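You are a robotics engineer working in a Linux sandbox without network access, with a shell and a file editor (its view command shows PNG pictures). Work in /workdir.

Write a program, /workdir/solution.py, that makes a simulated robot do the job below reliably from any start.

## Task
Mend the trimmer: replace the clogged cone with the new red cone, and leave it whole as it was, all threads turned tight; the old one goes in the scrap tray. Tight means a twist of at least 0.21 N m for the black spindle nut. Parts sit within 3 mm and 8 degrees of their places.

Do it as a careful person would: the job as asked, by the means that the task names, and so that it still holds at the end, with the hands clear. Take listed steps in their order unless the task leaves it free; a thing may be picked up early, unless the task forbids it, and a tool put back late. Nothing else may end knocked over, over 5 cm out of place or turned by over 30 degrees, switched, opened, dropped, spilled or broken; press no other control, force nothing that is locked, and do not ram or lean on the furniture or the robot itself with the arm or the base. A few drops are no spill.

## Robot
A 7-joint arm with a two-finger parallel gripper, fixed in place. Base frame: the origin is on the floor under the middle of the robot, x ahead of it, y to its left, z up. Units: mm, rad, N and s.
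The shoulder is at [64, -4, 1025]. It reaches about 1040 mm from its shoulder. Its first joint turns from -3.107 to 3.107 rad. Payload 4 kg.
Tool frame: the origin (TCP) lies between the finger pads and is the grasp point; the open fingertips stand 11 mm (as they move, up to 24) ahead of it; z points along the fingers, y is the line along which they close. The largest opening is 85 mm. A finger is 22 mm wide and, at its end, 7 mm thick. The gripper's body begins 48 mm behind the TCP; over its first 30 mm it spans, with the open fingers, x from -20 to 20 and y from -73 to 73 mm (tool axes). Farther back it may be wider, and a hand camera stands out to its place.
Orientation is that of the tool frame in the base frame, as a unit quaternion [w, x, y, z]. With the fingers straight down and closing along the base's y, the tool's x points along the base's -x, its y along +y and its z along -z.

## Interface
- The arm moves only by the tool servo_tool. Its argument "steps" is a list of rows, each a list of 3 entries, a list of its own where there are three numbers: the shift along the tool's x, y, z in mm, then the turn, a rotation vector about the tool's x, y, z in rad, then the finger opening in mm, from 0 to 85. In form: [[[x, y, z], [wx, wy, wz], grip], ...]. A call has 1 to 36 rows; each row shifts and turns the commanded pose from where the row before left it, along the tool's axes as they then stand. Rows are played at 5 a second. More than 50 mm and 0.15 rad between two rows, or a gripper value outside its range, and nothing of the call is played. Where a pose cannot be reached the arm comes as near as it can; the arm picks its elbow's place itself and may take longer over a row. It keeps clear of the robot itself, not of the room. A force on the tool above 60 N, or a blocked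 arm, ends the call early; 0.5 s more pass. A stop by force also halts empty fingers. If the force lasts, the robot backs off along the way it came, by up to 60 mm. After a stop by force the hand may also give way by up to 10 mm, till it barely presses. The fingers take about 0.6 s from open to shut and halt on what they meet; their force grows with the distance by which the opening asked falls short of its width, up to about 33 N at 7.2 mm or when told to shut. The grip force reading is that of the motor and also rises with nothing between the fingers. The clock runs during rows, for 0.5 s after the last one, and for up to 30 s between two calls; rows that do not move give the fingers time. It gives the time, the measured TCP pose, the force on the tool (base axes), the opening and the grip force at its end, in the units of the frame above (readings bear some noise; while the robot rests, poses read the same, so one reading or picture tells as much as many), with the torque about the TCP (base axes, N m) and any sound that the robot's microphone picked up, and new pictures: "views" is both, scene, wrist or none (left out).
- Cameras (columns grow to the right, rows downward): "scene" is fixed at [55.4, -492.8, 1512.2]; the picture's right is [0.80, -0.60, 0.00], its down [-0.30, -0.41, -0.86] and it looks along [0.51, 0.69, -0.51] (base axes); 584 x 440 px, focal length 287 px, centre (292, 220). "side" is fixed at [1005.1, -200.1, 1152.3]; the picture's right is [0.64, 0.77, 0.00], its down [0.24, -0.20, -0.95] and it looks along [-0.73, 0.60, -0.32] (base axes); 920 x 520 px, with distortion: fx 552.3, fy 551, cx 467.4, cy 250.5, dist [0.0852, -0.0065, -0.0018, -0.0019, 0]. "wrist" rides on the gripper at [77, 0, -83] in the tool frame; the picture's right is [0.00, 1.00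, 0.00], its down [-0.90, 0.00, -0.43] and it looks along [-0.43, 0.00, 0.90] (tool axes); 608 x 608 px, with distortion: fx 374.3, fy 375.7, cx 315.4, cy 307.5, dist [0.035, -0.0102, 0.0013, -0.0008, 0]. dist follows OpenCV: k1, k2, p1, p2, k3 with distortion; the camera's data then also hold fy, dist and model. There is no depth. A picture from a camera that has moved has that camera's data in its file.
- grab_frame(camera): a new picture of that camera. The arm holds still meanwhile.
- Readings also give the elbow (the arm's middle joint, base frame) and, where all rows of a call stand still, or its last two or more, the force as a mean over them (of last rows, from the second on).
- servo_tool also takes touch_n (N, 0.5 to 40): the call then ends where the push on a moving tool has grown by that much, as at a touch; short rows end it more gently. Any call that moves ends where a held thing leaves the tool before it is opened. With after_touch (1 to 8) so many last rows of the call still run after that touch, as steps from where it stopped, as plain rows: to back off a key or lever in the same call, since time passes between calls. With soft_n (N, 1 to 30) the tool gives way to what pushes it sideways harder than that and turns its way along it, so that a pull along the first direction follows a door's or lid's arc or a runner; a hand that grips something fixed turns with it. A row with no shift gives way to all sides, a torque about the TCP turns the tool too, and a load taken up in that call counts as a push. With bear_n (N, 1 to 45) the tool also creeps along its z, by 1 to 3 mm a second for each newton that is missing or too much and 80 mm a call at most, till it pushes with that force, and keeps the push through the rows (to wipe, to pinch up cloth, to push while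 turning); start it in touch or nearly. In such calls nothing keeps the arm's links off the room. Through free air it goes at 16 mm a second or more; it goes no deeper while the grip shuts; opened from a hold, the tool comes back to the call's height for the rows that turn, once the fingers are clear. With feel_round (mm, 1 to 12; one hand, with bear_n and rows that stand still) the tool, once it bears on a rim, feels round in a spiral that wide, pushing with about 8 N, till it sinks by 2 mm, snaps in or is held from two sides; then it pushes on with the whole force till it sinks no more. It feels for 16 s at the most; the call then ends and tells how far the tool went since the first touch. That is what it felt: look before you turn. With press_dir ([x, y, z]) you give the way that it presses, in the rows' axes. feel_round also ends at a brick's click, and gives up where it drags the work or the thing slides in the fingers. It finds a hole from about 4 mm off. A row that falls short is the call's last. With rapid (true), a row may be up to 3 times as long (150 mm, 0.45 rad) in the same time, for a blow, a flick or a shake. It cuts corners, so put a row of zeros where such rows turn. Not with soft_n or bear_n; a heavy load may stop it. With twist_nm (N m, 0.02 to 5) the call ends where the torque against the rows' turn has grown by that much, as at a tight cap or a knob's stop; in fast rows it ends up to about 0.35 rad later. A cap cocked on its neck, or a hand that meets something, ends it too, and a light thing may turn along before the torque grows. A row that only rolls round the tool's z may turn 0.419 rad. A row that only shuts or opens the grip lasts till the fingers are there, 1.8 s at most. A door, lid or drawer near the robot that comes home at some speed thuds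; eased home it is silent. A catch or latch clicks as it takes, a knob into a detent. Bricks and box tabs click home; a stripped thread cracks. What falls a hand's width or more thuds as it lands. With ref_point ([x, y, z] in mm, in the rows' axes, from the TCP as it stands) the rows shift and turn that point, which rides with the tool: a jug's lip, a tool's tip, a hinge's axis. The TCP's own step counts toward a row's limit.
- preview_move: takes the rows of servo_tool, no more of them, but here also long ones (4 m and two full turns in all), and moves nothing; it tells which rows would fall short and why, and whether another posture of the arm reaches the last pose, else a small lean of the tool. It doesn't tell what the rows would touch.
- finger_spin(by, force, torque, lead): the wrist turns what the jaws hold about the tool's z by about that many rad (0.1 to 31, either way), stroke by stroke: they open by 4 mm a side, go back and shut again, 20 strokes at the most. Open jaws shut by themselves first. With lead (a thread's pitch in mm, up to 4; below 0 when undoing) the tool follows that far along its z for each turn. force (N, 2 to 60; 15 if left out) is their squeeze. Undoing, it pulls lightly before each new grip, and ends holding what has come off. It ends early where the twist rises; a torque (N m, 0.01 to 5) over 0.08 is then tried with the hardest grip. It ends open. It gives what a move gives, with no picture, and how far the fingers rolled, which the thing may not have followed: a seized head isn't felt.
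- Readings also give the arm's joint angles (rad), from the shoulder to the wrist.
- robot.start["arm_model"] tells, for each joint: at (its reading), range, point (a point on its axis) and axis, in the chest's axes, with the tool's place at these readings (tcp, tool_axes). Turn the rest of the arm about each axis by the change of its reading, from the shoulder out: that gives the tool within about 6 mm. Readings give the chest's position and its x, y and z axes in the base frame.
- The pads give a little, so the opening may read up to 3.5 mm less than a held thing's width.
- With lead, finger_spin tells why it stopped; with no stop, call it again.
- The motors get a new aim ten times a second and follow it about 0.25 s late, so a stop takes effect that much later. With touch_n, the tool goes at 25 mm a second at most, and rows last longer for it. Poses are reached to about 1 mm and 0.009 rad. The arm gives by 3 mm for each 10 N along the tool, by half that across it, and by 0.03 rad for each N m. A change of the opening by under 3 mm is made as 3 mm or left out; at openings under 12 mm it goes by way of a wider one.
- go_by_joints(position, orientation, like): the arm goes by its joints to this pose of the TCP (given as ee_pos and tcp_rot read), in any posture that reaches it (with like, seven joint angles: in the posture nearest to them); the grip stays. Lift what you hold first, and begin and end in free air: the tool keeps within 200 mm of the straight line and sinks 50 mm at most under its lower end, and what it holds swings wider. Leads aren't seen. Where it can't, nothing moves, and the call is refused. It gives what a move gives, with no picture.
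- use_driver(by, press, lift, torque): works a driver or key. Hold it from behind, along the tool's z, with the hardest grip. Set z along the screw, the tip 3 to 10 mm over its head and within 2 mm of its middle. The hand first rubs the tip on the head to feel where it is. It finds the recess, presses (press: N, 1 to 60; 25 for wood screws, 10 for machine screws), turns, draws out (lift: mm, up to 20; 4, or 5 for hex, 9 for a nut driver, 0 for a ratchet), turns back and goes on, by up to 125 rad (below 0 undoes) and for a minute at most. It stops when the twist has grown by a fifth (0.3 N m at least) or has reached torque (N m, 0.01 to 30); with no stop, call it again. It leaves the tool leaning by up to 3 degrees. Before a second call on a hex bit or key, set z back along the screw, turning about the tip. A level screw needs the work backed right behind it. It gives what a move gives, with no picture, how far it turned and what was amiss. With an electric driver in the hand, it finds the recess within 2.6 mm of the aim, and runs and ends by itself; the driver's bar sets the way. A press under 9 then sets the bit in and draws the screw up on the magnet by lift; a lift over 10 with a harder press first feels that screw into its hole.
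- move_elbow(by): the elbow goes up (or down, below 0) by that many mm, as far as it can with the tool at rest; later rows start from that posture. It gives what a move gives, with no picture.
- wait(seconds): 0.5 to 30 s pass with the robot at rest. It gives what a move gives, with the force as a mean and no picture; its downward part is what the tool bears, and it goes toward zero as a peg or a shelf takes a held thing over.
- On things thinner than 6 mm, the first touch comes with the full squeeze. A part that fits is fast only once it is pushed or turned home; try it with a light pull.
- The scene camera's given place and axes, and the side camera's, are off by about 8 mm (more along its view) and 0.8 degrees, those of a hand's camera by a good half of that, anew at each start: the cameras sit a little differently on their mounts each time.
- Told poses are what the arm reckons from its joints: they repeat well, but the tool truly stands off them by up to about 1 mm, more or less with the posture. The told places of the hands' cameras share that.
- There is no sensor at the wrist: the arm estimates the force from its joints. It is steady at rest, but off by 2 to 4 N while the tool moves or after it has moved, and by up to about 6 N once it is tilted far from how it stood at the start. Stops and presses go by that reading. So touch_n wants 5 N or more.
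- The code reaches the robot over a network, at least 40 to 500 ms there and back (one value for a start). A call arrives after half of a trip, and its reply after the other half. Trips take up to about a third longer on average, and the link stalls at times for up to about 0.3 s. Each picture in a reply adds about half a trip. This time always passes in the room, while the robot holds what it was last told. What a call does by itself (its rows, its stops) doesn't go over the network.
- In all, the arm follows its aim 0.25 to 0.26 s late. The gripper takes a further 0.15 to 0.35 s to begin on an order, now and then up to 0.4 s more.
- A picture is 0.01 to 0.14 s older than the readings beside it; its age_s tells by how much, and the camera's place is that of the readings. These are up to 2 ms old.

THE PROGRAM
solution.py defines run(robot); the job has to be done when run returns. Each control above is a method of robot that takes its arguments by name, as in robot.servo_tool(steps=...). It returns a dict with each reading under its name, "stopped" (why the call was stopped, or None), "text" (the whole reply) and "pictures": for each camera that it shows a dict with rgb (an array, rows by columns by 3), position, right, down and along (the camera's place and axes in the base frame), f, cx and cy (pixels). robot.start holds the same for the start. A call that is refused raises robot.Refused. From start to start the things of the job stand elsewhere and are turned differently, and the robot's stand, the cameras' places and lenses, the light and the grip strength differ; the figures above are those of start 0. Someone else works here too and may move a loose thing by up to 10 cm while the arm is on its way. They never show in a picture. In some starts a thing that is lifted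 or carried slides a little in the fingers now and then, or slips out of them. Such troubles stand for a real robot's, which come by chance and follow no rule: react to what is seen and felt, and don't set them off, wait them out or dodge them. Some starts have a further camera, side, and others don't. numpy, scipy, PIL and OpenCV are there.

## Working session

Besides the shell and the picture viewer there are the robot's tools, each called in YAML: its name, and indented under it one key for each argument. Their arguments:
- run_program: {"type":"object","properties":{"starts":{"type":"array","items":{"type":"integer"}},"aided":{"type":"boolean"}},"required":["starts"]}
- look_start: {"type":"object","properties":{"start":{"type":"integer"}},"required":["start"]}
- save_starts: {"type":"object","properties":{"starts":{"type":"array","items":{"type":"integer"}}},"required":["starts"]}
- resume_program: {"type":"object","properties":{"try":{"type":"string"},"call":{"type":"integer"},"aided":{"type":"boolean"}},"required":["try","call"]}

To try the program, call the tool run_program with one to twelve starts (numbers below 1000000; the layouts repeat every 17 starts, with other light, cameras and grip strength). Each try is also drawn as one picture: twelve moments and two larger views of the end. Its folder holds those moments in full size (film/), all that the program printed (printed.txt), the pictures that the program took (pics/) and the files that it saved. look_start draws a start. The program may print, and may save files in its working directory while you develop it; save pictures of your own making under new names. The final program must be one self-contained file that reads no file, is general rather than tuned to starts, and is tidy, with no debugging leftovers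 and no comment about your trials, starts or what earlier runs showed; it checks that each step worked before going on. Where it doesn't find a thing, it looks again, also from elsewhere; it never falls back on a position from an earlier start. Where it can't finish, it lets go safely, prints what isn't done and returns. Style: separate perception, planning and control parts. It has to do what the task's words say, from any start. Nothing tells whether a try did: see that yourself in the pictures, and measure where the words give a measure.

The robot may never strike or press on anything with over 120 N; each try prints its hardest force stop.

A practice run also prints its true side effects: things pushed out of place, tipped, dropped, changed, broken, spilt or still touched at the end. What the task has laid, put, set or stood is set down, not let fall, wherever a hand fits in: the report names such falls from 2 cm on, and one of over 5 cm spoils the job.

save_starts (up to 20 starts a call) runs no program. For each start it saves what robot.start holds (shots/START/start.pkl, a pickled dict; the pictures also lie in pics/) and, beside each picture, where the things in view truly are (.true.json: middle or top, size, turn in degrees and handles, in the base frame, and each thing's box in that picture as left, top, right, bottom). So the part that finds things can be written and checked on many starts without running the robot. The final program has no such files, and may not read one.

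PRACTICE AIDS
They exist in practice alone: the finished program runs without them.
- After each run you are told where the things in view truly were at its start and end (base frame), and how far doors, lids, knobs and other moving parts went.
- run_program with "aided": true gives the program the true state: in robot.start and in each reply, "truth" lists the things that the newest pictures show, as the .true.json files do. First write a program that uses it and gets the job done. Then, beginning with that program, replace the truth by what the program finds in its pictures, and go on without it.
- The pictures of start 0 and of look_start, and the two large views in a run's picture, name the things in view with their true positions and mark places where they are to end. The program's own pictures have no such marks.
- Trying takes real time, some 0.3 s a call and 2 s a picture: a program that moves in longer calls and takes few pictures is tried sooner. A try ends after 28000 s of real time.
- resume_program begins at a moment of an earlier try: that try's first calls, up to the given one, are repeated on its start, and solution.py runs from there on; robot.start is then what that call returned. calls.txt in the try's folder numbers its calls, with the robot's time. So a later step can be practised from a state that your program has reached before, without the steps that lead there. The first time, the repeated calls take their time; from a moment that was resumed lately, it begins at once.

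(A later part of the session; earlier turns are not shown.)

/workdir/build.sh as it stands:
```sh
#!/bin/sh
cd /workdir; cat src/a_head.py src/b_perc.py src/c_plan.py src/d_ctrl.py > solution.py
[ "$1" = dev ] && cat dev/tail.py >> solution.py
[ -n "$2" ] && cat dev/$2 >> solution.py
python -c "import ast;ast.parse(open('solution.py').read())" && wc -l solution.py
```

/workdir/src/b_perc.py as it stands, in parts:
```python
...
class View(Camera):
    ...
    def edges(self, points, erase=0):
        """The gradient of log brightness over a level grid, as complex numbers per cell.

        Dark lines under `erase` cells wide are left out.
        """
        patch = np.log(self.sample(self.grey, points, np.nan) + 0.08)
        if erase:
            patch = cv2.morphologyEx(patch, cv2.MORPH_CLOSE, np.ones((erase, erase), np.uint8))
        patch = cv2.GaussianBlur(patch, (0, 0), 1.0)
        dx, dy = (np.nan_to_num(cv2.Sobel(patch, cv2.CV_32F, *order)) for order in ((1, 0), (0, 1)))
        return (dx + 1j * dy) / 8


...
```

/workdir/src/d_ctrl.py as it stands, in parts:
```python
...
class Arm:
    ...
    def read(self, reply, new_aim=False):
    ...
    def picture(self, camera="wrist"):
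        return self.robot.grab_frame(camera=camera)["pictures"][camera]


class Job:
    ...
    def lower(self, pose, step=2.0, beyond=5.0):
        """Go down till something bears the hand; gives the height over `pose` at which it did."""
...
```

```bash
cd /workdir && cat src/c_plan.py
```

```text
# =============================================================================
# Planning
# =============================================================================

FINGERTIP = 24.0          # ahead of the TCP, with the fingers nearly shut
FINGER_HALF_WIDTH = 11.0
WRIST = 309.5             # behind the TCP
WRIST_REACH = (270.0, 728.0)
MAX_ROLL = 2.3
FULL_OPENING = 85.0
GRASP_OPENING = 46.0
TRAVEL_HEIGHT = 200.0     # of the TCP; a held part then clears the spindle
PARKING_RADIUS = 42.0
HEADINGS = np.linspace(-np.pi, np.pi, 72, endpoint=False)


@dataclass(frozen=True, eq=False)
class Pose:
    """A pose of the tool. The hand camera stands out towards `heading`; `lean` raises it."""
    position: np.ndarray
    heading: float
    lean: float = 0.0

    @property
    def axes(self):
        ahead = np.r_[direction(self.heading), 0.0]
        x = np.cos(self.lean) * ahead + np.sin(self.lean) * UP
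        z = np.sin(self.lean) * ahead - np.cos(self.lean) * UP
        return np.column_stack([x, np.cross(z, x), z])

    def shifted(self, shift):
        return replace(self, position=self.position + shift)

    def at_z(self, z):
        return replace(self, position=at_height(self.position, z))


def pose_with(offset, point, heading, lean):
    """The pose that brings `offset`, a point in the tool frame, to `point`."""
    pose = Pose(point, heading, lean)
    return pose.shifted(-pose.axes @ offset)


@dataclass(frozen=True, eq=False)
class Hold:
    """A part in the hand: the point that it rests on, in the tool frame, and the lean that rests it."""
    part: Part
    base: np.ndarray
    lean: float
    width: float


def outline_points(x_range, y_range, z):
    xs, ys = (np.linspace(low, high, int((high - low) / 8) + 2) for low, high in (x_range, y_range))
    return np.array([(x, y, z) for x, y in [*product(xs, y_range), *product(x_range, ys)]], float)


def finger_points():
    """The outside of the open fingers and their links, in the tool frame."""
    gap = GRASP_OPENING / 2
    slices = [(22, 11, 7), (10, 11, 9), (-2, 11, 12), (-14, 12, 17), (-24, 20, 30), (-36, 20, 36)]
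    finger = np.vstack([outline_points((-x, x), (gap, gap + y), z) for z, x, y in slices])
    return np.vstack([finger, finger * [1, -1, 1]])


def body_points():
    """The outside of the gripper's body, the wrist and the hand camera, in the tool frame."""
    slices = [(-48, 20, 66), (-63, 20, 70), (-78, 38, 70), (-100, 40, 45)]
    slices += [(z, 48, 48) for z in range(-125, -320, -25)]
    camera = [outline_points((50, 104), (-26, 26), z) for z in (-64, -85, -106)]
    return np.vstack([outline_points((-x, x), (-y, y), z) for z, x, y in slices] + camera)


FINGERS, BODY = finger_points(), body_points()


class Planner:
    """Chooses poses that the arm reaches and that keep the hand clear of what is known."""

    def __init__(self, shoulder, site):
        self.shoulder = shoulder
        self.site = site
        self.spots = {}

    def azimuth(self, point):
        return bearing(np.asarray(point)[:2] - self.shoulder[:2])

    def roll(self, pose):
        return wrap(pose.heading - self.azimuth(pose.position))

    def reaches(self, pose):
        span = np.linalg.norm(pose.position - WRIST * pose.axes[:, 2] - self.shoulder)
        return WRIST_REACH[0] < span < WRIST_REACH[1]

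    def above(self, pose):
        return pose.at_z(self.site.bench_z + TRAVEL_HEIGHT)

    def lookout(self, xy, roll, height=TRAVEL_HEIGHT):
        """An upright pose over a place, drawn in towards the robot where that is out of reach."""
        z = self.site.bench_z + height
        farthest = np.sqrt(WRIST_REACH[1] ** 2 - (z + WRIST - self.shoulder[2]) ** 2) - 3
        radius = np.clip(apart(xy, self.shoulder), 300.0, farthest)
        azimuth = self.azimuth(xy)
        return Pose(at_height(self.shoulder[:2] + radius * direction(azimuth), z), azimuth + roll)

    def search_route(self, near, roll):
        """Lookouts as (pose, place to search, reach): over `near`, then all round the trimmer."""
        roll = np.clip(roll, -1.6, 1.6)
        for turn in (roll, -1.6 if roll > 0 else 1.6):
            yield self.lookout(near, turn), near, 140.0
        ring = self.site.spindle + 190 * direction(self.site.heading + np.arange(8) * np.pi / 4)
        places = [self.site.spindle, *ring]
        for turn in (0.0, 1.6):
            for xy in sorted(places, key=lambda xy: apart(xy, near)):
                yield self.lookout(xy, turn, TRAVEL_HEIGHT + 60), xy, 260.0

    def clearances(self, points, part):
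        """How far these points keep from the bench, the trimmer, the tray and each other part."""
        site = self.site
        xy, height = points[:, :2], points[:, 2] - site.bench_z
        solids = [(-np.inf, 0.0),
                  (np.abs(turned(xy - site.spindle, -site.heading)).max(axis=1) - BODY_HALF_WIDTH, PLATE_HEIGHT),
                  (np.linalg.norm(xy - site.spindle, axis=1) - 4, SPINDLE_HEIGHT)]
        if site.tray:
            walls = (np.abs(turned(xy - site.tray.centre, -site.tray.heading)) - TRAY_SIZE / 2).max(axis=1)
            solids.append((np.abs(walls + 2) - 2, TRAY_RIM))
        for other, spot in self.spots.items():
            if other is not part:
                middle = spot.foot + spot.axis * other.height / 2
                radius = other.foot_radius if spot.upright else 0.6 * other.height
                solids.append((np.linalg.norm(xy - middle[:2], axis=1) - radius,
                               middle[2] + other.height / 2 - site.bench_z))
        return np.array([np.maximum(aside, height - top).min() for aside, top in solids])

    def cost(self, pose, part, floor, clutter):
        if abs(self.roll(pose)) > MAX_ROLL or not (self.reaches(pose) and self.reaches(self.above(pose))):
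            return np.inf
        fingers, body = (pose.position + points @ pose.axes.T for points in (FINGERS, BODY))
        fingers[:, 2] = np.maximum(fingers[:, 2], floor + 12)    # they are meant to come near the floor
        hand = np.vstack([fingers, body])
        clearances = self.clearances(hand, part)
        if clearances.min() < 2:
            return np.inf
        cost = np.sum(np.maximum(20 - clearances, 0) ** 2) / 20 + 25 * abs(pose.lean) + 0.5 * abs(self.roll(pose))
        low = hand[hand[:, 2] < self.site.bench_z + 65]
        if clutter and len(low):
            cost += 15 * clutter.at(low).max() + 30 * clutter.at(low).mean()
        return cost

    def best(self, poses, part, floor, clutter=None):
        """The cheapest of these poses, or None if none will do."""
        cost, pose = min(((self.cost(pose, part, floor, clutter), pose) for pose in poses),
                         key=lambda item: item[0])
        return pose if np.isfinite(cost) else None

    def grasp_standing(self, part, spot, clutter):
        """Straight down where the arm reaches that far, else leaning outwards."""
        depth = FINGERTIP / 2
        poses = []
        for lean in (0.0, 0.15, 0.3, 0.45, 0.6):
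            height = part.grip - FINGERTIP + depth * np.cos(lean) + FINGER_HALF_WIDTH * np.sin(lean)
            poses += [pose_with(depth * UP, spot.foot + height * UP, heading, lean) for heading in HEADINGS]
        return self.best(poses, part, spot.foot[2], clutter)

    def placing(self, hold, point):
        poses = [pose_with(hold.base, point, heading, hold.lean) for heading in HEADINGS]
        return self.best(poses, hold.part, point[2])

    def parking_places(self, part):
        """Free places on the trimmer's plate, those to the arm's left and right first."""
        sideways = self.azimuth(self.site.spindle) + np.pi / 2
        places = self.site.spindle + PARKING_RADIUS * direction(sideways + np.pi / 4 * np.array([4, 0, 2, 1, 3, 5, 7, 6]))
        others = [spot.foot for other, spot in self.spots.items() if other is not part and spot.support == "plate"]
        return [at_height(xy, self.site.level("plate", part))
                for xy in places if all(apart(xy, foot) > 50 for foot in others)]
```

```bash
cd /workdir && cat src/d_ctrl.py dev/tail.py
```

```text
# =============================================================================
# Control
# =============================================================================

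ATTEMPTS = 7
TIGHT_TORQUE = 0.35       # N m; well over what the job asks and well under what strips the thread
SLIDE = 22.0              # how far a part may have slid down in the fingers
SEATED = 2.5


class Mishap(Exception):
    """A step went wrong in a way that another attempt can mend."""


class Failure(Exception):
    """The job can't be finished."""


class Arm:
    """The robot's controls in terms of poses. Rows count from the commanded pose, `aim`."""

    def __init__(self, robot):
        self.robot = robot
        self.opening = FULL_OPENING
        self.read(robot.start, new_aim=True)

    def read(self, reply, new_aim=False):
        w, x, y, z = reply["tcp_rot"]
        self.axes = Rotation.from_quat([x, y, z, w]).as_matrix()
        self.position = np.array(reply["ee_pos"], float)
        self.roll = reply["joint angles"][6]
        self.width = reply["grip_width"]
        self.squeeze = reply["finger_force"]
        self.stopped = reply.get("stopped")
        if new_aim or self.stopped:
            self.aim, self.aim_axes = self.position, self.axes

    @property
    def pose(self):
        """The commanded pose."""
        x_axis = self.aim_axes[:, 0]
        return Pose(self.aim, bearing(x_axis), float(np.arcsin(x_axis[2])))

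    def move(self, goal, swing=0.0, step=40.0, touch=None):
        """Go straight to a pose, `step` mm a row; true if nothing stopped the move.

        `swing` is how far the arm turns about its base on the way. It decides which
        way round the tool turns, so that the last joint stays within its range.
        """
        start = self.pose
        turn = wrap(goal.heading - start.heading)
        if abs(turn) > 0.05:
            turn = wrap(self.roll + turn - swing) - self.roll + swing
        shift, tip = goal.position - start.position, goal.lean - start.lean
        skew = Rotation.from_matrix(start.axes.T @ self.aim_axes).as_rotvec()
        count = int(max(np.linalg.norm(shift) / step, (np.hypot(turn, tip) + np.linalg.norm(skew)) / 0.14)) + 1
        rows, axes = [], self.aim_axes
        for share in np.arange(1, count + 1) / count:
            following = (Pose(goal.position, start.heading + share * turn, start.lean + share * tip).axes
                         @ Rotation.from_rotvec((1 - share) * skew).as_matrix())
            rows.append([(axes.T @ shift / count).tolist(),
                         Rotation.from_matrix(axes.T @ following).as_rotvec().tolist(), self.opening])
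            axes = following
        options = {"touch_n": touch} if touch else {}
        for first in range(0, count, 36):
            self.read(self.robot.servo_tool(steps=rows[first:first + 36], **options))
            if self.stopped:
                return False
        miss = self.position - goal.position
        if np.linalg.norm(miss) > 3:
            self.aim, self.aim_axes = self.position, self.axes
            return False
        # Leaning on the readings keeps the reckoned aim from drifting.
        drift = Rotation.from_matrix(axes.T @ self.axes).as_rotvec()
        self.aim = goal.position + 0.4 * miss
        self.aim_axes = axes @ Rotation.from_rotvec(0.4 * drift).as_matrix()
        return True

    def take_posture(self, pose, azimuth):
        """Go to a pose with the elbow up, where the arm can."""
        x, y, z, w = Rotation.from_matrix(pose.axes).as_quat().tolist()
        like = [azimuth, 0.5, 0.0, 1.1, 0.0, 1.5, float(wrap(pose.heading - azimuth))]
        with suppress(self.robot.Refused):
            self.read(self.robot.go_by_joints(position=pose.position.tolist(), orientation=[w, x, y, z], like=like),
                      new_aim=True)

    def set_opening(self, opening):
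        if opening != self.opening:
            self.opening = opening
            self.read(self.robot.servo_tool(steps=[[[0, 0, 0], [0, 0, 0], opening]]))

    def feel_for_hole(self):
        still = [[[0, 0, 0], [0, 0, 0], self.opening]] * 5
        down = (-self.axes.T @ UP).tolist()
        self.read(self.robot.servo_tool(steps=still, bear_n=8, feel_round=4, press_dir=down), new_aim=True)

    def spin(self, turns, **options):
        """Turn the nut between the fingers, following its thread; negative turns undo it."""
        self.read(self.robot.finger_spin(by=2 * np.pi * turns, force=30, lead=float(np.sign(turns)) * THREAD_PITCH,
                                         **options), new_aim=True)
        self.opening = 0.0 if self.squeeze > 10 else float(self.width)

    def grips(self, part):
        return self.squeeze > 10 and 2 * part.top_radius - 4 < self.width < 2 * part.foot_radius + 3

    def picture(self, camera="wrist"):
        return self.robot.grab_frame(camera=camera)["pictures"][camera]


class Job:
    def __init__(self, robot):
        self.robot = robot
        self.arm = Arm(robot)
        joints = robot.start["arm_model"]["point"]
        shoulder = np.asarray(robot.start["chest position"], float) + [joints[0][0], joints[0][1], joints[1][2]]
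        self.site = Site(spindle=None)
        self.planner = Planner(shoulder, self.site)
        self.mount = AS_TOLD
        self.last_seen = {}
        self.hold = None
        self.tight = False

    # ---- Moving and looking --------------------------------------------------

    def look(self):
        return View(self.arm.picture(), self.mount)

    def try_move(self, pose, **options):
        swing = wrap(self.planner.azimuth(pose.position) - self.planner.azimuth(self.arm.aim))
        arrived = self.arm.move(pose, swing, **options)
        if self.hold and not self.arm.grips(self.hold.part):
            raise Mishap(f"the {self.hold.part.name} slipped out of the fingers")
        return arrived

    def move(self, pose, **options):
        if not (self.try_move(pose, **options) or self.try_move(pose, **options)):
            raise Mishap("the hand didn't get where it was going")

    def rise(self):
        pose = self.arm.pose
        if pose.position[2] < self.site.bench_z + TRAVEL_HEIGHT - 3:
            self.try_move(self.planner.above(pose), step=25)

    def search(self, near, find):
        """Look over `near`, then elsewhere, till `find(view, place, reach)` gives something."""
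        self.arm.set_opening(FULL_OPENING)
        for pose, place, reach in self.planner.search_route(near, self.arm.roll):
            self.move(pose)
            view = self.look()
            found = find(view, place, reach)
            if found is not None:
                return found, view
        return None, None

    def locate(self, part):
        """The part's spot, and a view of it from above."""
        for _ in range(3):
            near = self.last_seen[part]
            spot, view = self.search(near, lambda view, place, reach: find_part(view, part, self.site, place, reach))
            if spot is None:
                raise Failure(f"the {part.name} is nowhere in sight")
            self.planner.spots[part], self.last_seen[part] = spot, spot.foot[:2]
            if apart(spot.foot, near) < 25:
                break
        return spot, view

    def locate_tray(self):
        near = self.site.tray.centre if self.site.tray else self.site.spindle
        self.site.tray, _ = self.search(near, lambda view, place, reach: find_tray(view, self.site))
        if self.site.tray is None:
            raise Failure("the scrap tray is nowhere in sight")

    # ---- Measuring the site --------------------------------------------------

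    def places_to_start(self):
        """Where the first pictures suggest the trimmer or the tray beside it, then the bench at large."""
        views = [View(picture) for picture in self.robot.start["pictures"].values()]
        trays = sorted((item for view in views for item in find_trays(view, self.site.bench_z)),
                       key=lambda item: item[0])
        places = [tray.centre for misfit, tray in trays
                  if misfit < 1.0 and 250 < apart(tray.centre, self.planner.shoulder) < 950]
        return places[:3] + list(self.planner.shoulder[:2] + 450 * direction(np.array([0.0, 0.6, -0.6])))

    def set_out(self):
        """Find the trimmer, and measure it, the hand camera and what lies round about."""
        places = self.places_to_start()
        first = self.planner.lookout(places[0], 0.0, 340.0)
        self.arm.take_posture(first, self.planner.azimuth(first.position))
        for place, roll in product(places, (0.0, 1.6, -1.6)):
            self.move(self.planner.lookout(place, roll, 340.0))
            pictures = [self.arm.picture()]
            spindle = find_trimmer(View(pictures[0]), self.site.bench_z)
            if spindle is not None:
                self.move(self.planner.lookout(spindle, 1.6, 300.0))
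                pictures.append(self.arm.picture())
                spindle = find_trimmer(View(pictures[1]), self.site.bench_z)
            if spindle is not None and self.measure_trimmer(spindle, pictures):
                return
        raise Failure("the trimmer is nowhere in sight")

    def measure_trimmer(self, spindle, overviews):
        site, planner, arm = self.site, self.planner, self.arm
        nut_top = NUT.seat + NUT.height
        inwards = spindle - 70 * direction(planner.azimuth(spindle))
        pictures = []
        for roll in (2.2, 0.75, -0.75, -2.2):
            for xy, height in ((inwards, TRAVEL_HEIGHT + 50), (spindle, TRAVEL_HEIGHT)):
                self.move(planner.lookout(xy, roll, height))
                pictures.append(arm.picture())
        fit = calibrate(pictures, spindle, site.bench_z + nut_top)
        if fit is None:
            return False

        # The shut fingertips feel the height of the nut's top, which pictures alone leave open.
        touching = Pose(at_height(fit[1], site.bench_z + nut_top + FINGERTIP), planner.azimuth(spindle) - np.pi / 2)
        self.move(planner.above(touching))
        arm.set_opening(0.0)
        self.move(touching.shifted(10 * UP), touch=8)
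        site.bench_z += self.lower(touching, step=1.0, beyond=10.0)
        self.move(arm.pose.shifted(6 * UP))
        arm.set_opening(GRASP_OPENING)
        pictures.append(arm.picture())
        self.rise()
        fit = calibrate(pictures, fit[1], site.bench_z + nut_top)
        if fit is None:
            return False
        self.mount, site.spindle = fit

        views = [View(picture, self.mount) for picture in overviews + pictures[:-1]]
        site.heading = body_heading(views, site)
        site.tray = next(filter(None, (find_tray(view, site) for view in views)), None)
        for part in (NUT, FLANGE, OLD_CONE):
            planner.spots[part] = Spot(at_height(site.spindle, site.level("spindle", part)), UP, "spindle")
            self.last_seen[part] = site.spindle
        spares = (find_standing(view, NEW_CONE, site, site.spindle, 380.0) for view in views[::2])
        spare = next(filter(None, spares), None)
        self.last_seen[NEW_CONE] = spare.foot[:2] if spare else site.spindle
        return True

    # ---- Picking -------------------------------------------------------------

    def confirm(self, part, spot):
        spot = find_in_place(self.look(), part, self.site, spot)
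        if spot is None:
            raise Mishap(f"the {part.name} isn't where it was")
        return spot

    def pick(self, part, spot, view):
        if part is NUT and spot.support == "spindle":
            return self.unscrew(spot)
        loose = spot.support != "spindle"
        clutter = Clutter(view, part, spot, self.site.bench_z) if spot.support in ("bench", "tray") else None
        grasp = self.planner.grasp_standing(part, spot, clutter) if spot.upright else None
        if grasp is None:
            raise Failure(f"the hand can't get at the {part.name}")
        self.move(self.planner.above(grasp))
        self.arm.set_opening(GRASP_OPENING)
        if loose:
            self.move(grasp.shifted((part.height + 8) * UP), touch=8)
            before, spot = spot, self.confirm(part, spot)
            grasp = grasp.shifted(spot.foot - before.foot)
        if not self.try_move(grasp, touch=6):
            raise Mishap(f"the fingers met something on their way to the {part.name}")
        if loose:
            spot = self.confirm(part, spot)
        base = self.arm.axes.T @ (spot.foot - self.arm.position)
        self.arm.set_opening(0.0)
        if not self.arm.grips(part):
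            raise Mishap(f"the fingers missed the {part.name}")
        self.take(part, base * [1, 0, 1], grasp.lean)    # closing has centred it between the fingers

    def unscrew(self, spot):
        grasp = Pose(spot.foot + NUT.grip * UP, self.planner.azimuth(spot.foot) - np.pi / 2)
        self.move(self.planner.above(grasp))
        self.arm.set_opening(GRASP_OPENING)
        self.move(grasp, touch=8)
        self.tight = False
        for _ in range(6):
            self.arm.spin(-2, **({"torque": 1.0} if self.arm.stopped else {}))
            if self.arm.stopped and self.arm.grips(NUT):
                return self.take(NUT, NUT.grip * UP, 0.0)
        raise Mishap("the nut didn't come off its thread")

    def take(self, part, base, lean):
        self.hold = Hold(part, base, lean, self.arm.width)
        del self.planner.spots[part]
        self.rise()

    # ---- Placing -------------------------------------------------------------

    def lower(self, pose, step=2.0, beyond=5.0):
        """Go down till something bears the hand; gives the height over `pose` at which it did."""
        before = np.inf
        for _ in range(4):
            if self.try_move(self.arm.pose.at_z(pose.position[2] - beyond), step=step, touch=6):
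                raise Mishap("the hand met nothing where it should have")
            gap = self.arm.position[2] - pose.position[2]
            if gap < SEATED or abs(gap - before) < 1.5:
                break
            before = gap    # a touch this high counts only if it comes again
            self.try_move(self.arm.pose.shifted(3 * UP))
        return gap

    def release(self):
        self.last_seen[self.hold.part] = self.arm.position[:2]
        self.hold = None
        self.arm.set_opening(GRASP_OPENING)
        self.rise()

    def set_down(self, point, check=lambda: True):
        pose = self.planner.placing(self.hold, point)
        if pose is None:
            raise Mishap(f"the hand can't set the {self.hold.part.name} down there")
        self.move(self.planner.above(pose))
        self.move(pose.shifted((SLIDE + 6) * UP), touch=8)
        if not check():
            raise Mishap(f"the place for the {self.hold.part.name} isn't as it was")
        if self.lower(pose) > SLIDE:
            raise Mishap(f"the {self.hold.part.name} came down on something")
        self.release()

    def park(self):
        places = [point for point in self.planner.parking_places(self.hold.part)
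                  if self.planner.placing(self.hold, point)]
        if not places:
            raise Failure(f"there is no room on the plate for the {self.hold.part.name}")
        self.set_down(places[0])

    def scrap(self):
        self.move(self.planner.lookout(self.site.tray.centre, np.clip(self.arm.roll, -1.6, 1.6)))
        self.site.tray = find_tray(self.look(), self.site) or self.site.tray
        centre = self.site.tray.centre
        self.set_down(at_height(centre, self.site.level("tray", self.hold.part)),
                      check=lambda: over_tray_floor(self.look(), self.site, centre))

    def fit(self):
        """Thread the held part onto the spindle, down to where it rests."""
        part, site = self.hold.part, self.site
        rest = at_height(site.spindle, site.bench_z + (THREAD_START if part is NUT else part.seat))
        if part is NUT:
            pose = pose_with(self.hold.base, rest, self.planner.azimuth(rest) + np.pi / 2, self.hold.lean)
        else:
            pose = self.planner.placing(self.hold, rest)
        if pose is None:
            raise Mishap(f"the hand can't bring the {part.name} over the spindle")
        self.move(self.planner.above(pose))
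        self.move(pose.shifted((site.bench_z + SPINDLE_HEIGHT + SLIDE - rest[2]) * UP))
        gap = self.lower(pose)
        for _ in range(4):
            if gap < SEATED:
                break
            self.arm.feel_for_hole()
            before, gap = gap, self.arm.position[2] - pose.position[2]
            if before - gap < 1 and gap < SLIDE:
                break
        if gap > SLIDE:
            raise Mishap(f"the {part.name} didn't go onto the spindle")
        if part is NUT:
            self.tighten()
        else:
            self.release()

    def tighten(self):
        self.hold, self.last_seen[NUT] = None, self.site.spindle
        lowest = self.site.level("spindle", NUT) + NUT.grip - 2
        while self.arm.position[2] > lowest:
            self.arm.spin(2, torque=TIGHT_TORQUE)
            if self.arm.stopped:
                break
        self.tight = "torque" in (self.arm.stopped or "")
        self.arm.set_opening(GRASP_OPENING)
        self.rise()

    # ---- The job -------------------------------------------------------------

    def recover(self):
        """After a mishap: up into free air, with the part if it is still held."""
        if self.hold and not self.arm.grips(self.hold.part):
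            self.last_seen[self.hold.part] = self.arm.position[:2]
            self.hold = None
        if not self.hold and self.arm.width > 16:
            self.arm.set_opening(GRASP_OPENING)
        self.rise()

    def bring(self, part, arrived, place):
        """Look, pick and place till the part is seen at a spot that `arrived` accepts."""
        for _ in range(ATTEMPTS):
            try:
                if self.hold is None:
                    spot, view = self.locate(part)
                    if arrived(spot):
                        return
                    self.pick(part, spot, view)
                place()
            except Mishap as mishap:
                print(f"Trying again: {mishap}.")
                with suppress(Mishap):
                    self.recover()
        raise Failure(f"the {part.name} couldn't be brought to its place")

    def take_off(self, part):
        self.bring(part, lambda spot: spot.support != "spindle", self.park)

    def throw_out(self, part):
        self.locate_tray()
        self.bring(part, lambda spot: spot.support == "tray", self.scrap)

    def put_on(self, part):
        def arrived(spot):
            seated = spot.support == "spindle" and spot.foot[2] < self.site.level("spindle", part) + SEATED
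            return seated and (self.tight or part is not NUT)

        self.bring(part, arrived, self.fit)

    def stand_clear(self):
        """Set down what is still held, and leave the open hand in free air."""
        with suppress(Mishap, Failure):
            self.recover()
            if self.hold:
                self.park()
        if self.hold is None:
            self.arm.set_opening(FULL_OPENING)
            self.try_move(self.planner.lookout(self.arm.position, self.arm.roll, TRAVEL_HEIGHT + 60))


def run(robot):
    job = Job(robot)
    steps = [("find the trimmer", job.set_out),
             ("find the red cone", partial(job.locate, NEW_CONE)),
             ("take off the nut", partial(job.take_off, NUT)),
             ("take off the flange", partial(job.take_off, FLANGE)),
             ("put the clogged cone in the scrap tray", partial(job.throw_out, OLD_CONE)),
             ("put on the red cone", partial(job.put_on, NEW_CONE)),
             ("put on the flange", partial(job.put_on, FLANGE)),
             ("screw the nut on tight", partial(job.put_on, NUT))]
    for index, (_, step) in enumerate(steps):
        try:
            step()
        except (Mishap, Failure, robot.Refused) as trouble:
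            print(f"Stopped: {trouble}. Not done: {'; '.join(name for name, _ in steps[index:])}.")
            break
    else:
        print("Done: the red cone is fitted, the nut is tight and the clogged cone is in the tray.")
    job.stand_clear()


# ---- dev logging ----
import pickle, traceback, time as _time
_log=open('log.txt','w'); _p=print
def print(*a): _p(*a,file=_log,flush=True)
class _Proxy:
    def __init__(s,r): s.r=r; s.start=r.start; s.Refused=r.Refused; s.n=0; s.job=None
    def __getattr__(s,name):
        f=getattr(s.r,name)
        def call(**k):
            try: r=f(**k)
            except s.r.Refused as e: print('REFUSED',name,e); raise
            s.n+=1
            if name=='grab_frame':
                T={}
                for t in r.get('truth',[]):
                    if 'centre' in t or t['name'] not in T: T[t['name']]=t
                s.T=T
                print(f'{s.n:3d} LOOK',*[f"{n.split()[-2]} {T[n]['centre']} t{T[n]['tilt']};" for n in ('black spindle nut','steel flange','clogged cone','red cone') if n in T])
            else:
                x=[l for l in r['text'].split('\n') if l.split(':')[0] not in ('time','ee_pos','tcp_rot','contact_force','torque','grip_width','finger_force','joint angles','elbow','chest position','chest axes','mean force',"joints allow a turn about the tool's z of") and not l.startswith('truth')]
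                o={a:b for a,b in k.items() if a in('touch_n','bear_n','by')}
                print(f"{s.n:3d} {name[:5]} {len(k.get('steps',[]))}{o or ''} t{r['time']} {r['ee_pos']} F{r['contact_force']} w{r['grip_width']}/{r['finger_force']} q7 {r['joint angles'][6]:.2f} e{r['elbow'][2]:.0f}",' | '.join(e[:100] for e in x))
            return r
        return call
def _wrap(name,show):
    f=globals()[name]
    def g(*a,**k):
        r=f(*a,**k); print('    ',name,show(a,r)); return r
    globals()[name]=g
_sp=lambda r: None if r is None else (r.support,r.foot.round(1).tolist(),r.axis.round(2).tolist() if not r.upright else '')
_wrap('find_part',lambda a,r:(a[1].name,_sp(r)))
_wrap('find_in_place',lambda a,r:(a[1].name,_sp(r),[round(m[0],2) for m in match_rings(a[0],a[3].foot,a[3].foot[2]+a[1].height,(a[1].top_radius,a[1].bore_radius),4.)]))
_wrap('find_trimmer',lambda a,r:r if r is None else r.round(1))
_wrap('calibrate',lambda a,r:r and (r[0].round(4).tolist(),r[1].round(2).tolist(),round(a[2],2)))
_wrap('over_tray_floor',lambda a,r:r)
_take=Job.take
def _t(s,part,base,lean): print('     HOLD',part.name,np.round(base,1),round(lean,2),s.arm.width); return _take(s,part,base,lean)
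Job.take=_t
_run=run
def run(robot):
    try: _run(_Proxy(robot))
    except Exception: print(traceback.format_exc()); raise
```

```bash
cd /workdir && python - <<'E'
import re
p='src/b_perc.py'; s=open(p).read()
s=s.replace("""            patch = cv2.morphologyEx(patch, cv2.MORPH_CLOSE, np.ones((erase, erase), np.uint8))
""","""            closed = cv2.morphologyEx(np.nan_to_num(patch), cv2.MORPH_CLOSE, np.ones((erase, erase), np.uint8))
            patch = np.where(np.isnan(patch), patch, closed)
""")
open(p,'w').write(s)
p='src/d_ctrl.py'; s=open(p).read()
s=s.replace("def lower(self, pose, step=2.0, beyond=5.0):","def lower(self, pose, step=2.0):").replace("pose.position[2] - beyond)","pose.position[2] - 10)").replace("self.lower(touching, step=1.0, beyond=10.0)","self.lower(touching, step=1.0)")
s=s.replace("""    def picture(self, camera="wrist"):
        return self.robot.grab_frame(camera=camera)["pictures"][camera]""","""    def picture(self):
        return self.robot.grab_frame(camera="wrist")["pictures"]["wrist"]""")
open(p,'w').write(s)
E
for s in 34 44; do echo == $s; grep -E 'Trying|Stopped|Done|HOLD|bear_n|calibrate|finge' runs/011_start$s/log.txt | cut -c1-230; done; ls runs/011_start34
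```

```text
== 34
     calibrate ([-0.0005, -0.0032, -0.0012, 3.7863, 0.1844, 0.7582], [505.26, 363.46], 885.0)
     calibrate ([0.0007, -0.0045, -0.0008, 4.0026, 0.3234, 0.7198], [505.28, 363.45], np.float64(884.8))
 38 finge 0{'by': -12.566370614359172} t134.1 [505.6, 364.6, 898.1] F[0.1, 1.5, -0.9] w44.4/0.1 q7 1.33 e1320 fingers rolled: -12.566 | strokes: 6
 39 finge 0{'by': -12.566370614359172} t205.3 [505.8, 364.5, 901.4] F[1.3, 2.4, -0.7] w44.0/0.1 q7 1.31 e1318 fingers rolled: -12.566 | strokes: 6
 40 finge 0{'by': -12.566370614359172} t274.0 [506.1, 364.7, 909.5] F[-0.3, 2.0, -0.4] w28.8/43.6 q7 1.31 e1319 fingers rolled: -12.566 | strokes: 6 | stopped: it has come off its thread and is still held
     HOLD spindle nut [ 0.   0.  26.5] 0.0 28.8
     HOLD flange [ 0.3  0.  24.4] 0.0 24.8
     HOLD clogged cone [-0.2  0.  29.4] 0.0 26.0
Trying again: the red cone isn't where it was.
     HOLD red cone [-5.6 -0.  31.7] 0.3 24.8
110 servo 5{'bear_n': 8} t417.2 [502.7, 367.5, 856.9] F[0.8, 1.4, 0.0] w24.8/43.2 q7 -1.61 e1309 the tool went since the first touch: [-0.3, 0.4, -40.2] | stopped in row 5: it sank and bears again, or is held from two sides; the c
     HOLD flange [-0.1  0.  25.7] 0.0 24.0
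131 servo 5{'bear_n': 8} t470.6 [504.5, 363.7, 885.1] F[8.8, 12.1, 6.0] w24.0/44.0 q7 -0.06 e1332 the tool went since the first touch: [-0.4, 0.0, -4.6]
     HOLD spindle nut [ 0.2 -0.  26. ] 0.0 29.2
150 finge 0{'by': 12.566370614359172} t552.9 [505.4, 363.7, 900.4] F[-0.4, 2.8, -1.2] w44.0/0.0 q7 -1.44 e1329 fingers rolled: 12.566 | strokes: 5
151 finge 0{'by': 12.566370614359172} t613.7 [505.8, 364.7, 898.0] F[-0.5, 2.4, -0.2] w44.0/0.0 q7 -1.45 e1328 fingers rolled: 12.566 | strokes: 6
152 finge 0{'by': 12.566370614359172} t675.5 [505.8, 364.5, 896.8] F[-0.7, 2.2, -0.4] w44.0/0.2 q7 -1.46 e1327 fingers rolled: 12.566 | strokes: 6
153 finge 0{'by': 12.566370614359172} t688.2 [505.8, 364.3, 896.8] F[-0.2, 1.4, -0.5] w44.0/0.1 q7 -1.59 e1329 fingers rolled: 0.017 | strokes: 2 | stopped: the twist at the wrist rose to the torque asked for
Done: the red cone is fitted, the nut is tight and the clogged cone is in the tray.
== 44
     calibrate ([0.0013, -0.004, -0.0067, -0.3685, 3.4123, 0.0302], [575.14, 362.72], 885.0)
     calibrate ([0.0015, -0.0051, -0.0064, -0.1, 3.9115, -1.0961], [575.25, 362.75], np.float64(886.0))
 38 finge 0{'by': -12.566370614359172} t117.3 [576.6, 364.1, 896.6] F[0.9, 1.3, 0.3] w44.3/0.1 q7 1.41 e1276 fingers rolled: -12.566 | strokes: 5
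 39 finge 0{'by': -12.566370614359172} t188.9 [576.5, 364.0, 898.6] F[1.5, 1.6, 1.3] w43.9/0.1 q7 1.41 e1278 fingers rolled: -12.566 | strokes: 6
 40 finge 0{'by': -12.566370614359172} t259.9 [576.7, 363.8, 906.2] F[1.8, 1.3, 0.5] w28.8/34.7 q7 1.40 e1282 fingers rolled: -12.566 | strokes: 6 | stopped: it has come off its thread and is still held
     HOLD spindle nut [ 0.   0.  26.5] 0.0 28.8
     HOLD flange [-0.3  0.  25.3] 0.0 24.5
     HOLD clogged cone [ 0.4  0.  29.1] 0.0 25.2
     HOLD red cone [-0.3  0.  30.1] 0.0 25.2
     HOLD flange [-0.3 -0.  24.8] 0.0 24.5
122 servo 5{'bear_n': 8} t401.9 [576.0, 363.5, 889.9] F[0.9, 2.7, 2.4] w24.5/34.8 q7 -0.05 e1288 the tool went since the first touch: [1.1, 0.4, -17.1] | stopped in row 5: it sank and bears again, or is held from two sides; the co
123 servo 5{'bear_n': 8} t409.6 [577.3, 364.3, 885.0] F[1.4, 0.8, 2.0] w24.5/35.3 q7 -0.05 e1279 the tool went since the first touch: [1.1, 1.1, -4.9] | stopped in row 5: it sank and bears again, or is held from two sides; the com
     HOLD spindle nut [ 0.3 -0.  26. ] 0.0 28.8
142 finge 0{'by': 12.566370614359172} t487.9 [576.4, 363.9, 902.0] F[0.2, 2.3, 2.5] w43.9/0.0 q7 -1.47 e1288 fingers rolled: 12.566 | strokes: 5
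143 finge 0{'by': 12.566370614359172} t548.7 [576.5, 363.5, 900.6] F[0.5, 1.1, 0.4] w43.9/0.1 q7 -1.47 e1288 fingers rolled: 12.566 | strokes: 5
144 finge 0{'by': 12.566370614359172} t610.1 [576.5, 363.4, 899.2] F[2.4, 2.1, 1.4] w43.9/0.2 q7 -1.48 e1287 fingers rolled: 12.566 | strokes: 5
145 finge 0{'by': 12.566370614359172} t622.4 [576.6, 363.4, 899.3] F[1.1, 2.7, 1.6] w43.9/0.1 q7 -1.61 e1288 fingers rolled: 0.017 | strokes: 2 | stopped: the twist at the wrist rose to the torque asked for
Done: the red cone is fitted, the nut is tight and the clogged cone is in the tray.
calls.txt
film
film.png
log.txt
pics
printed.txt
solution.py
```

```bash
cd /workdir && ./build.sh dev
```

```text
1148 solution.py
```

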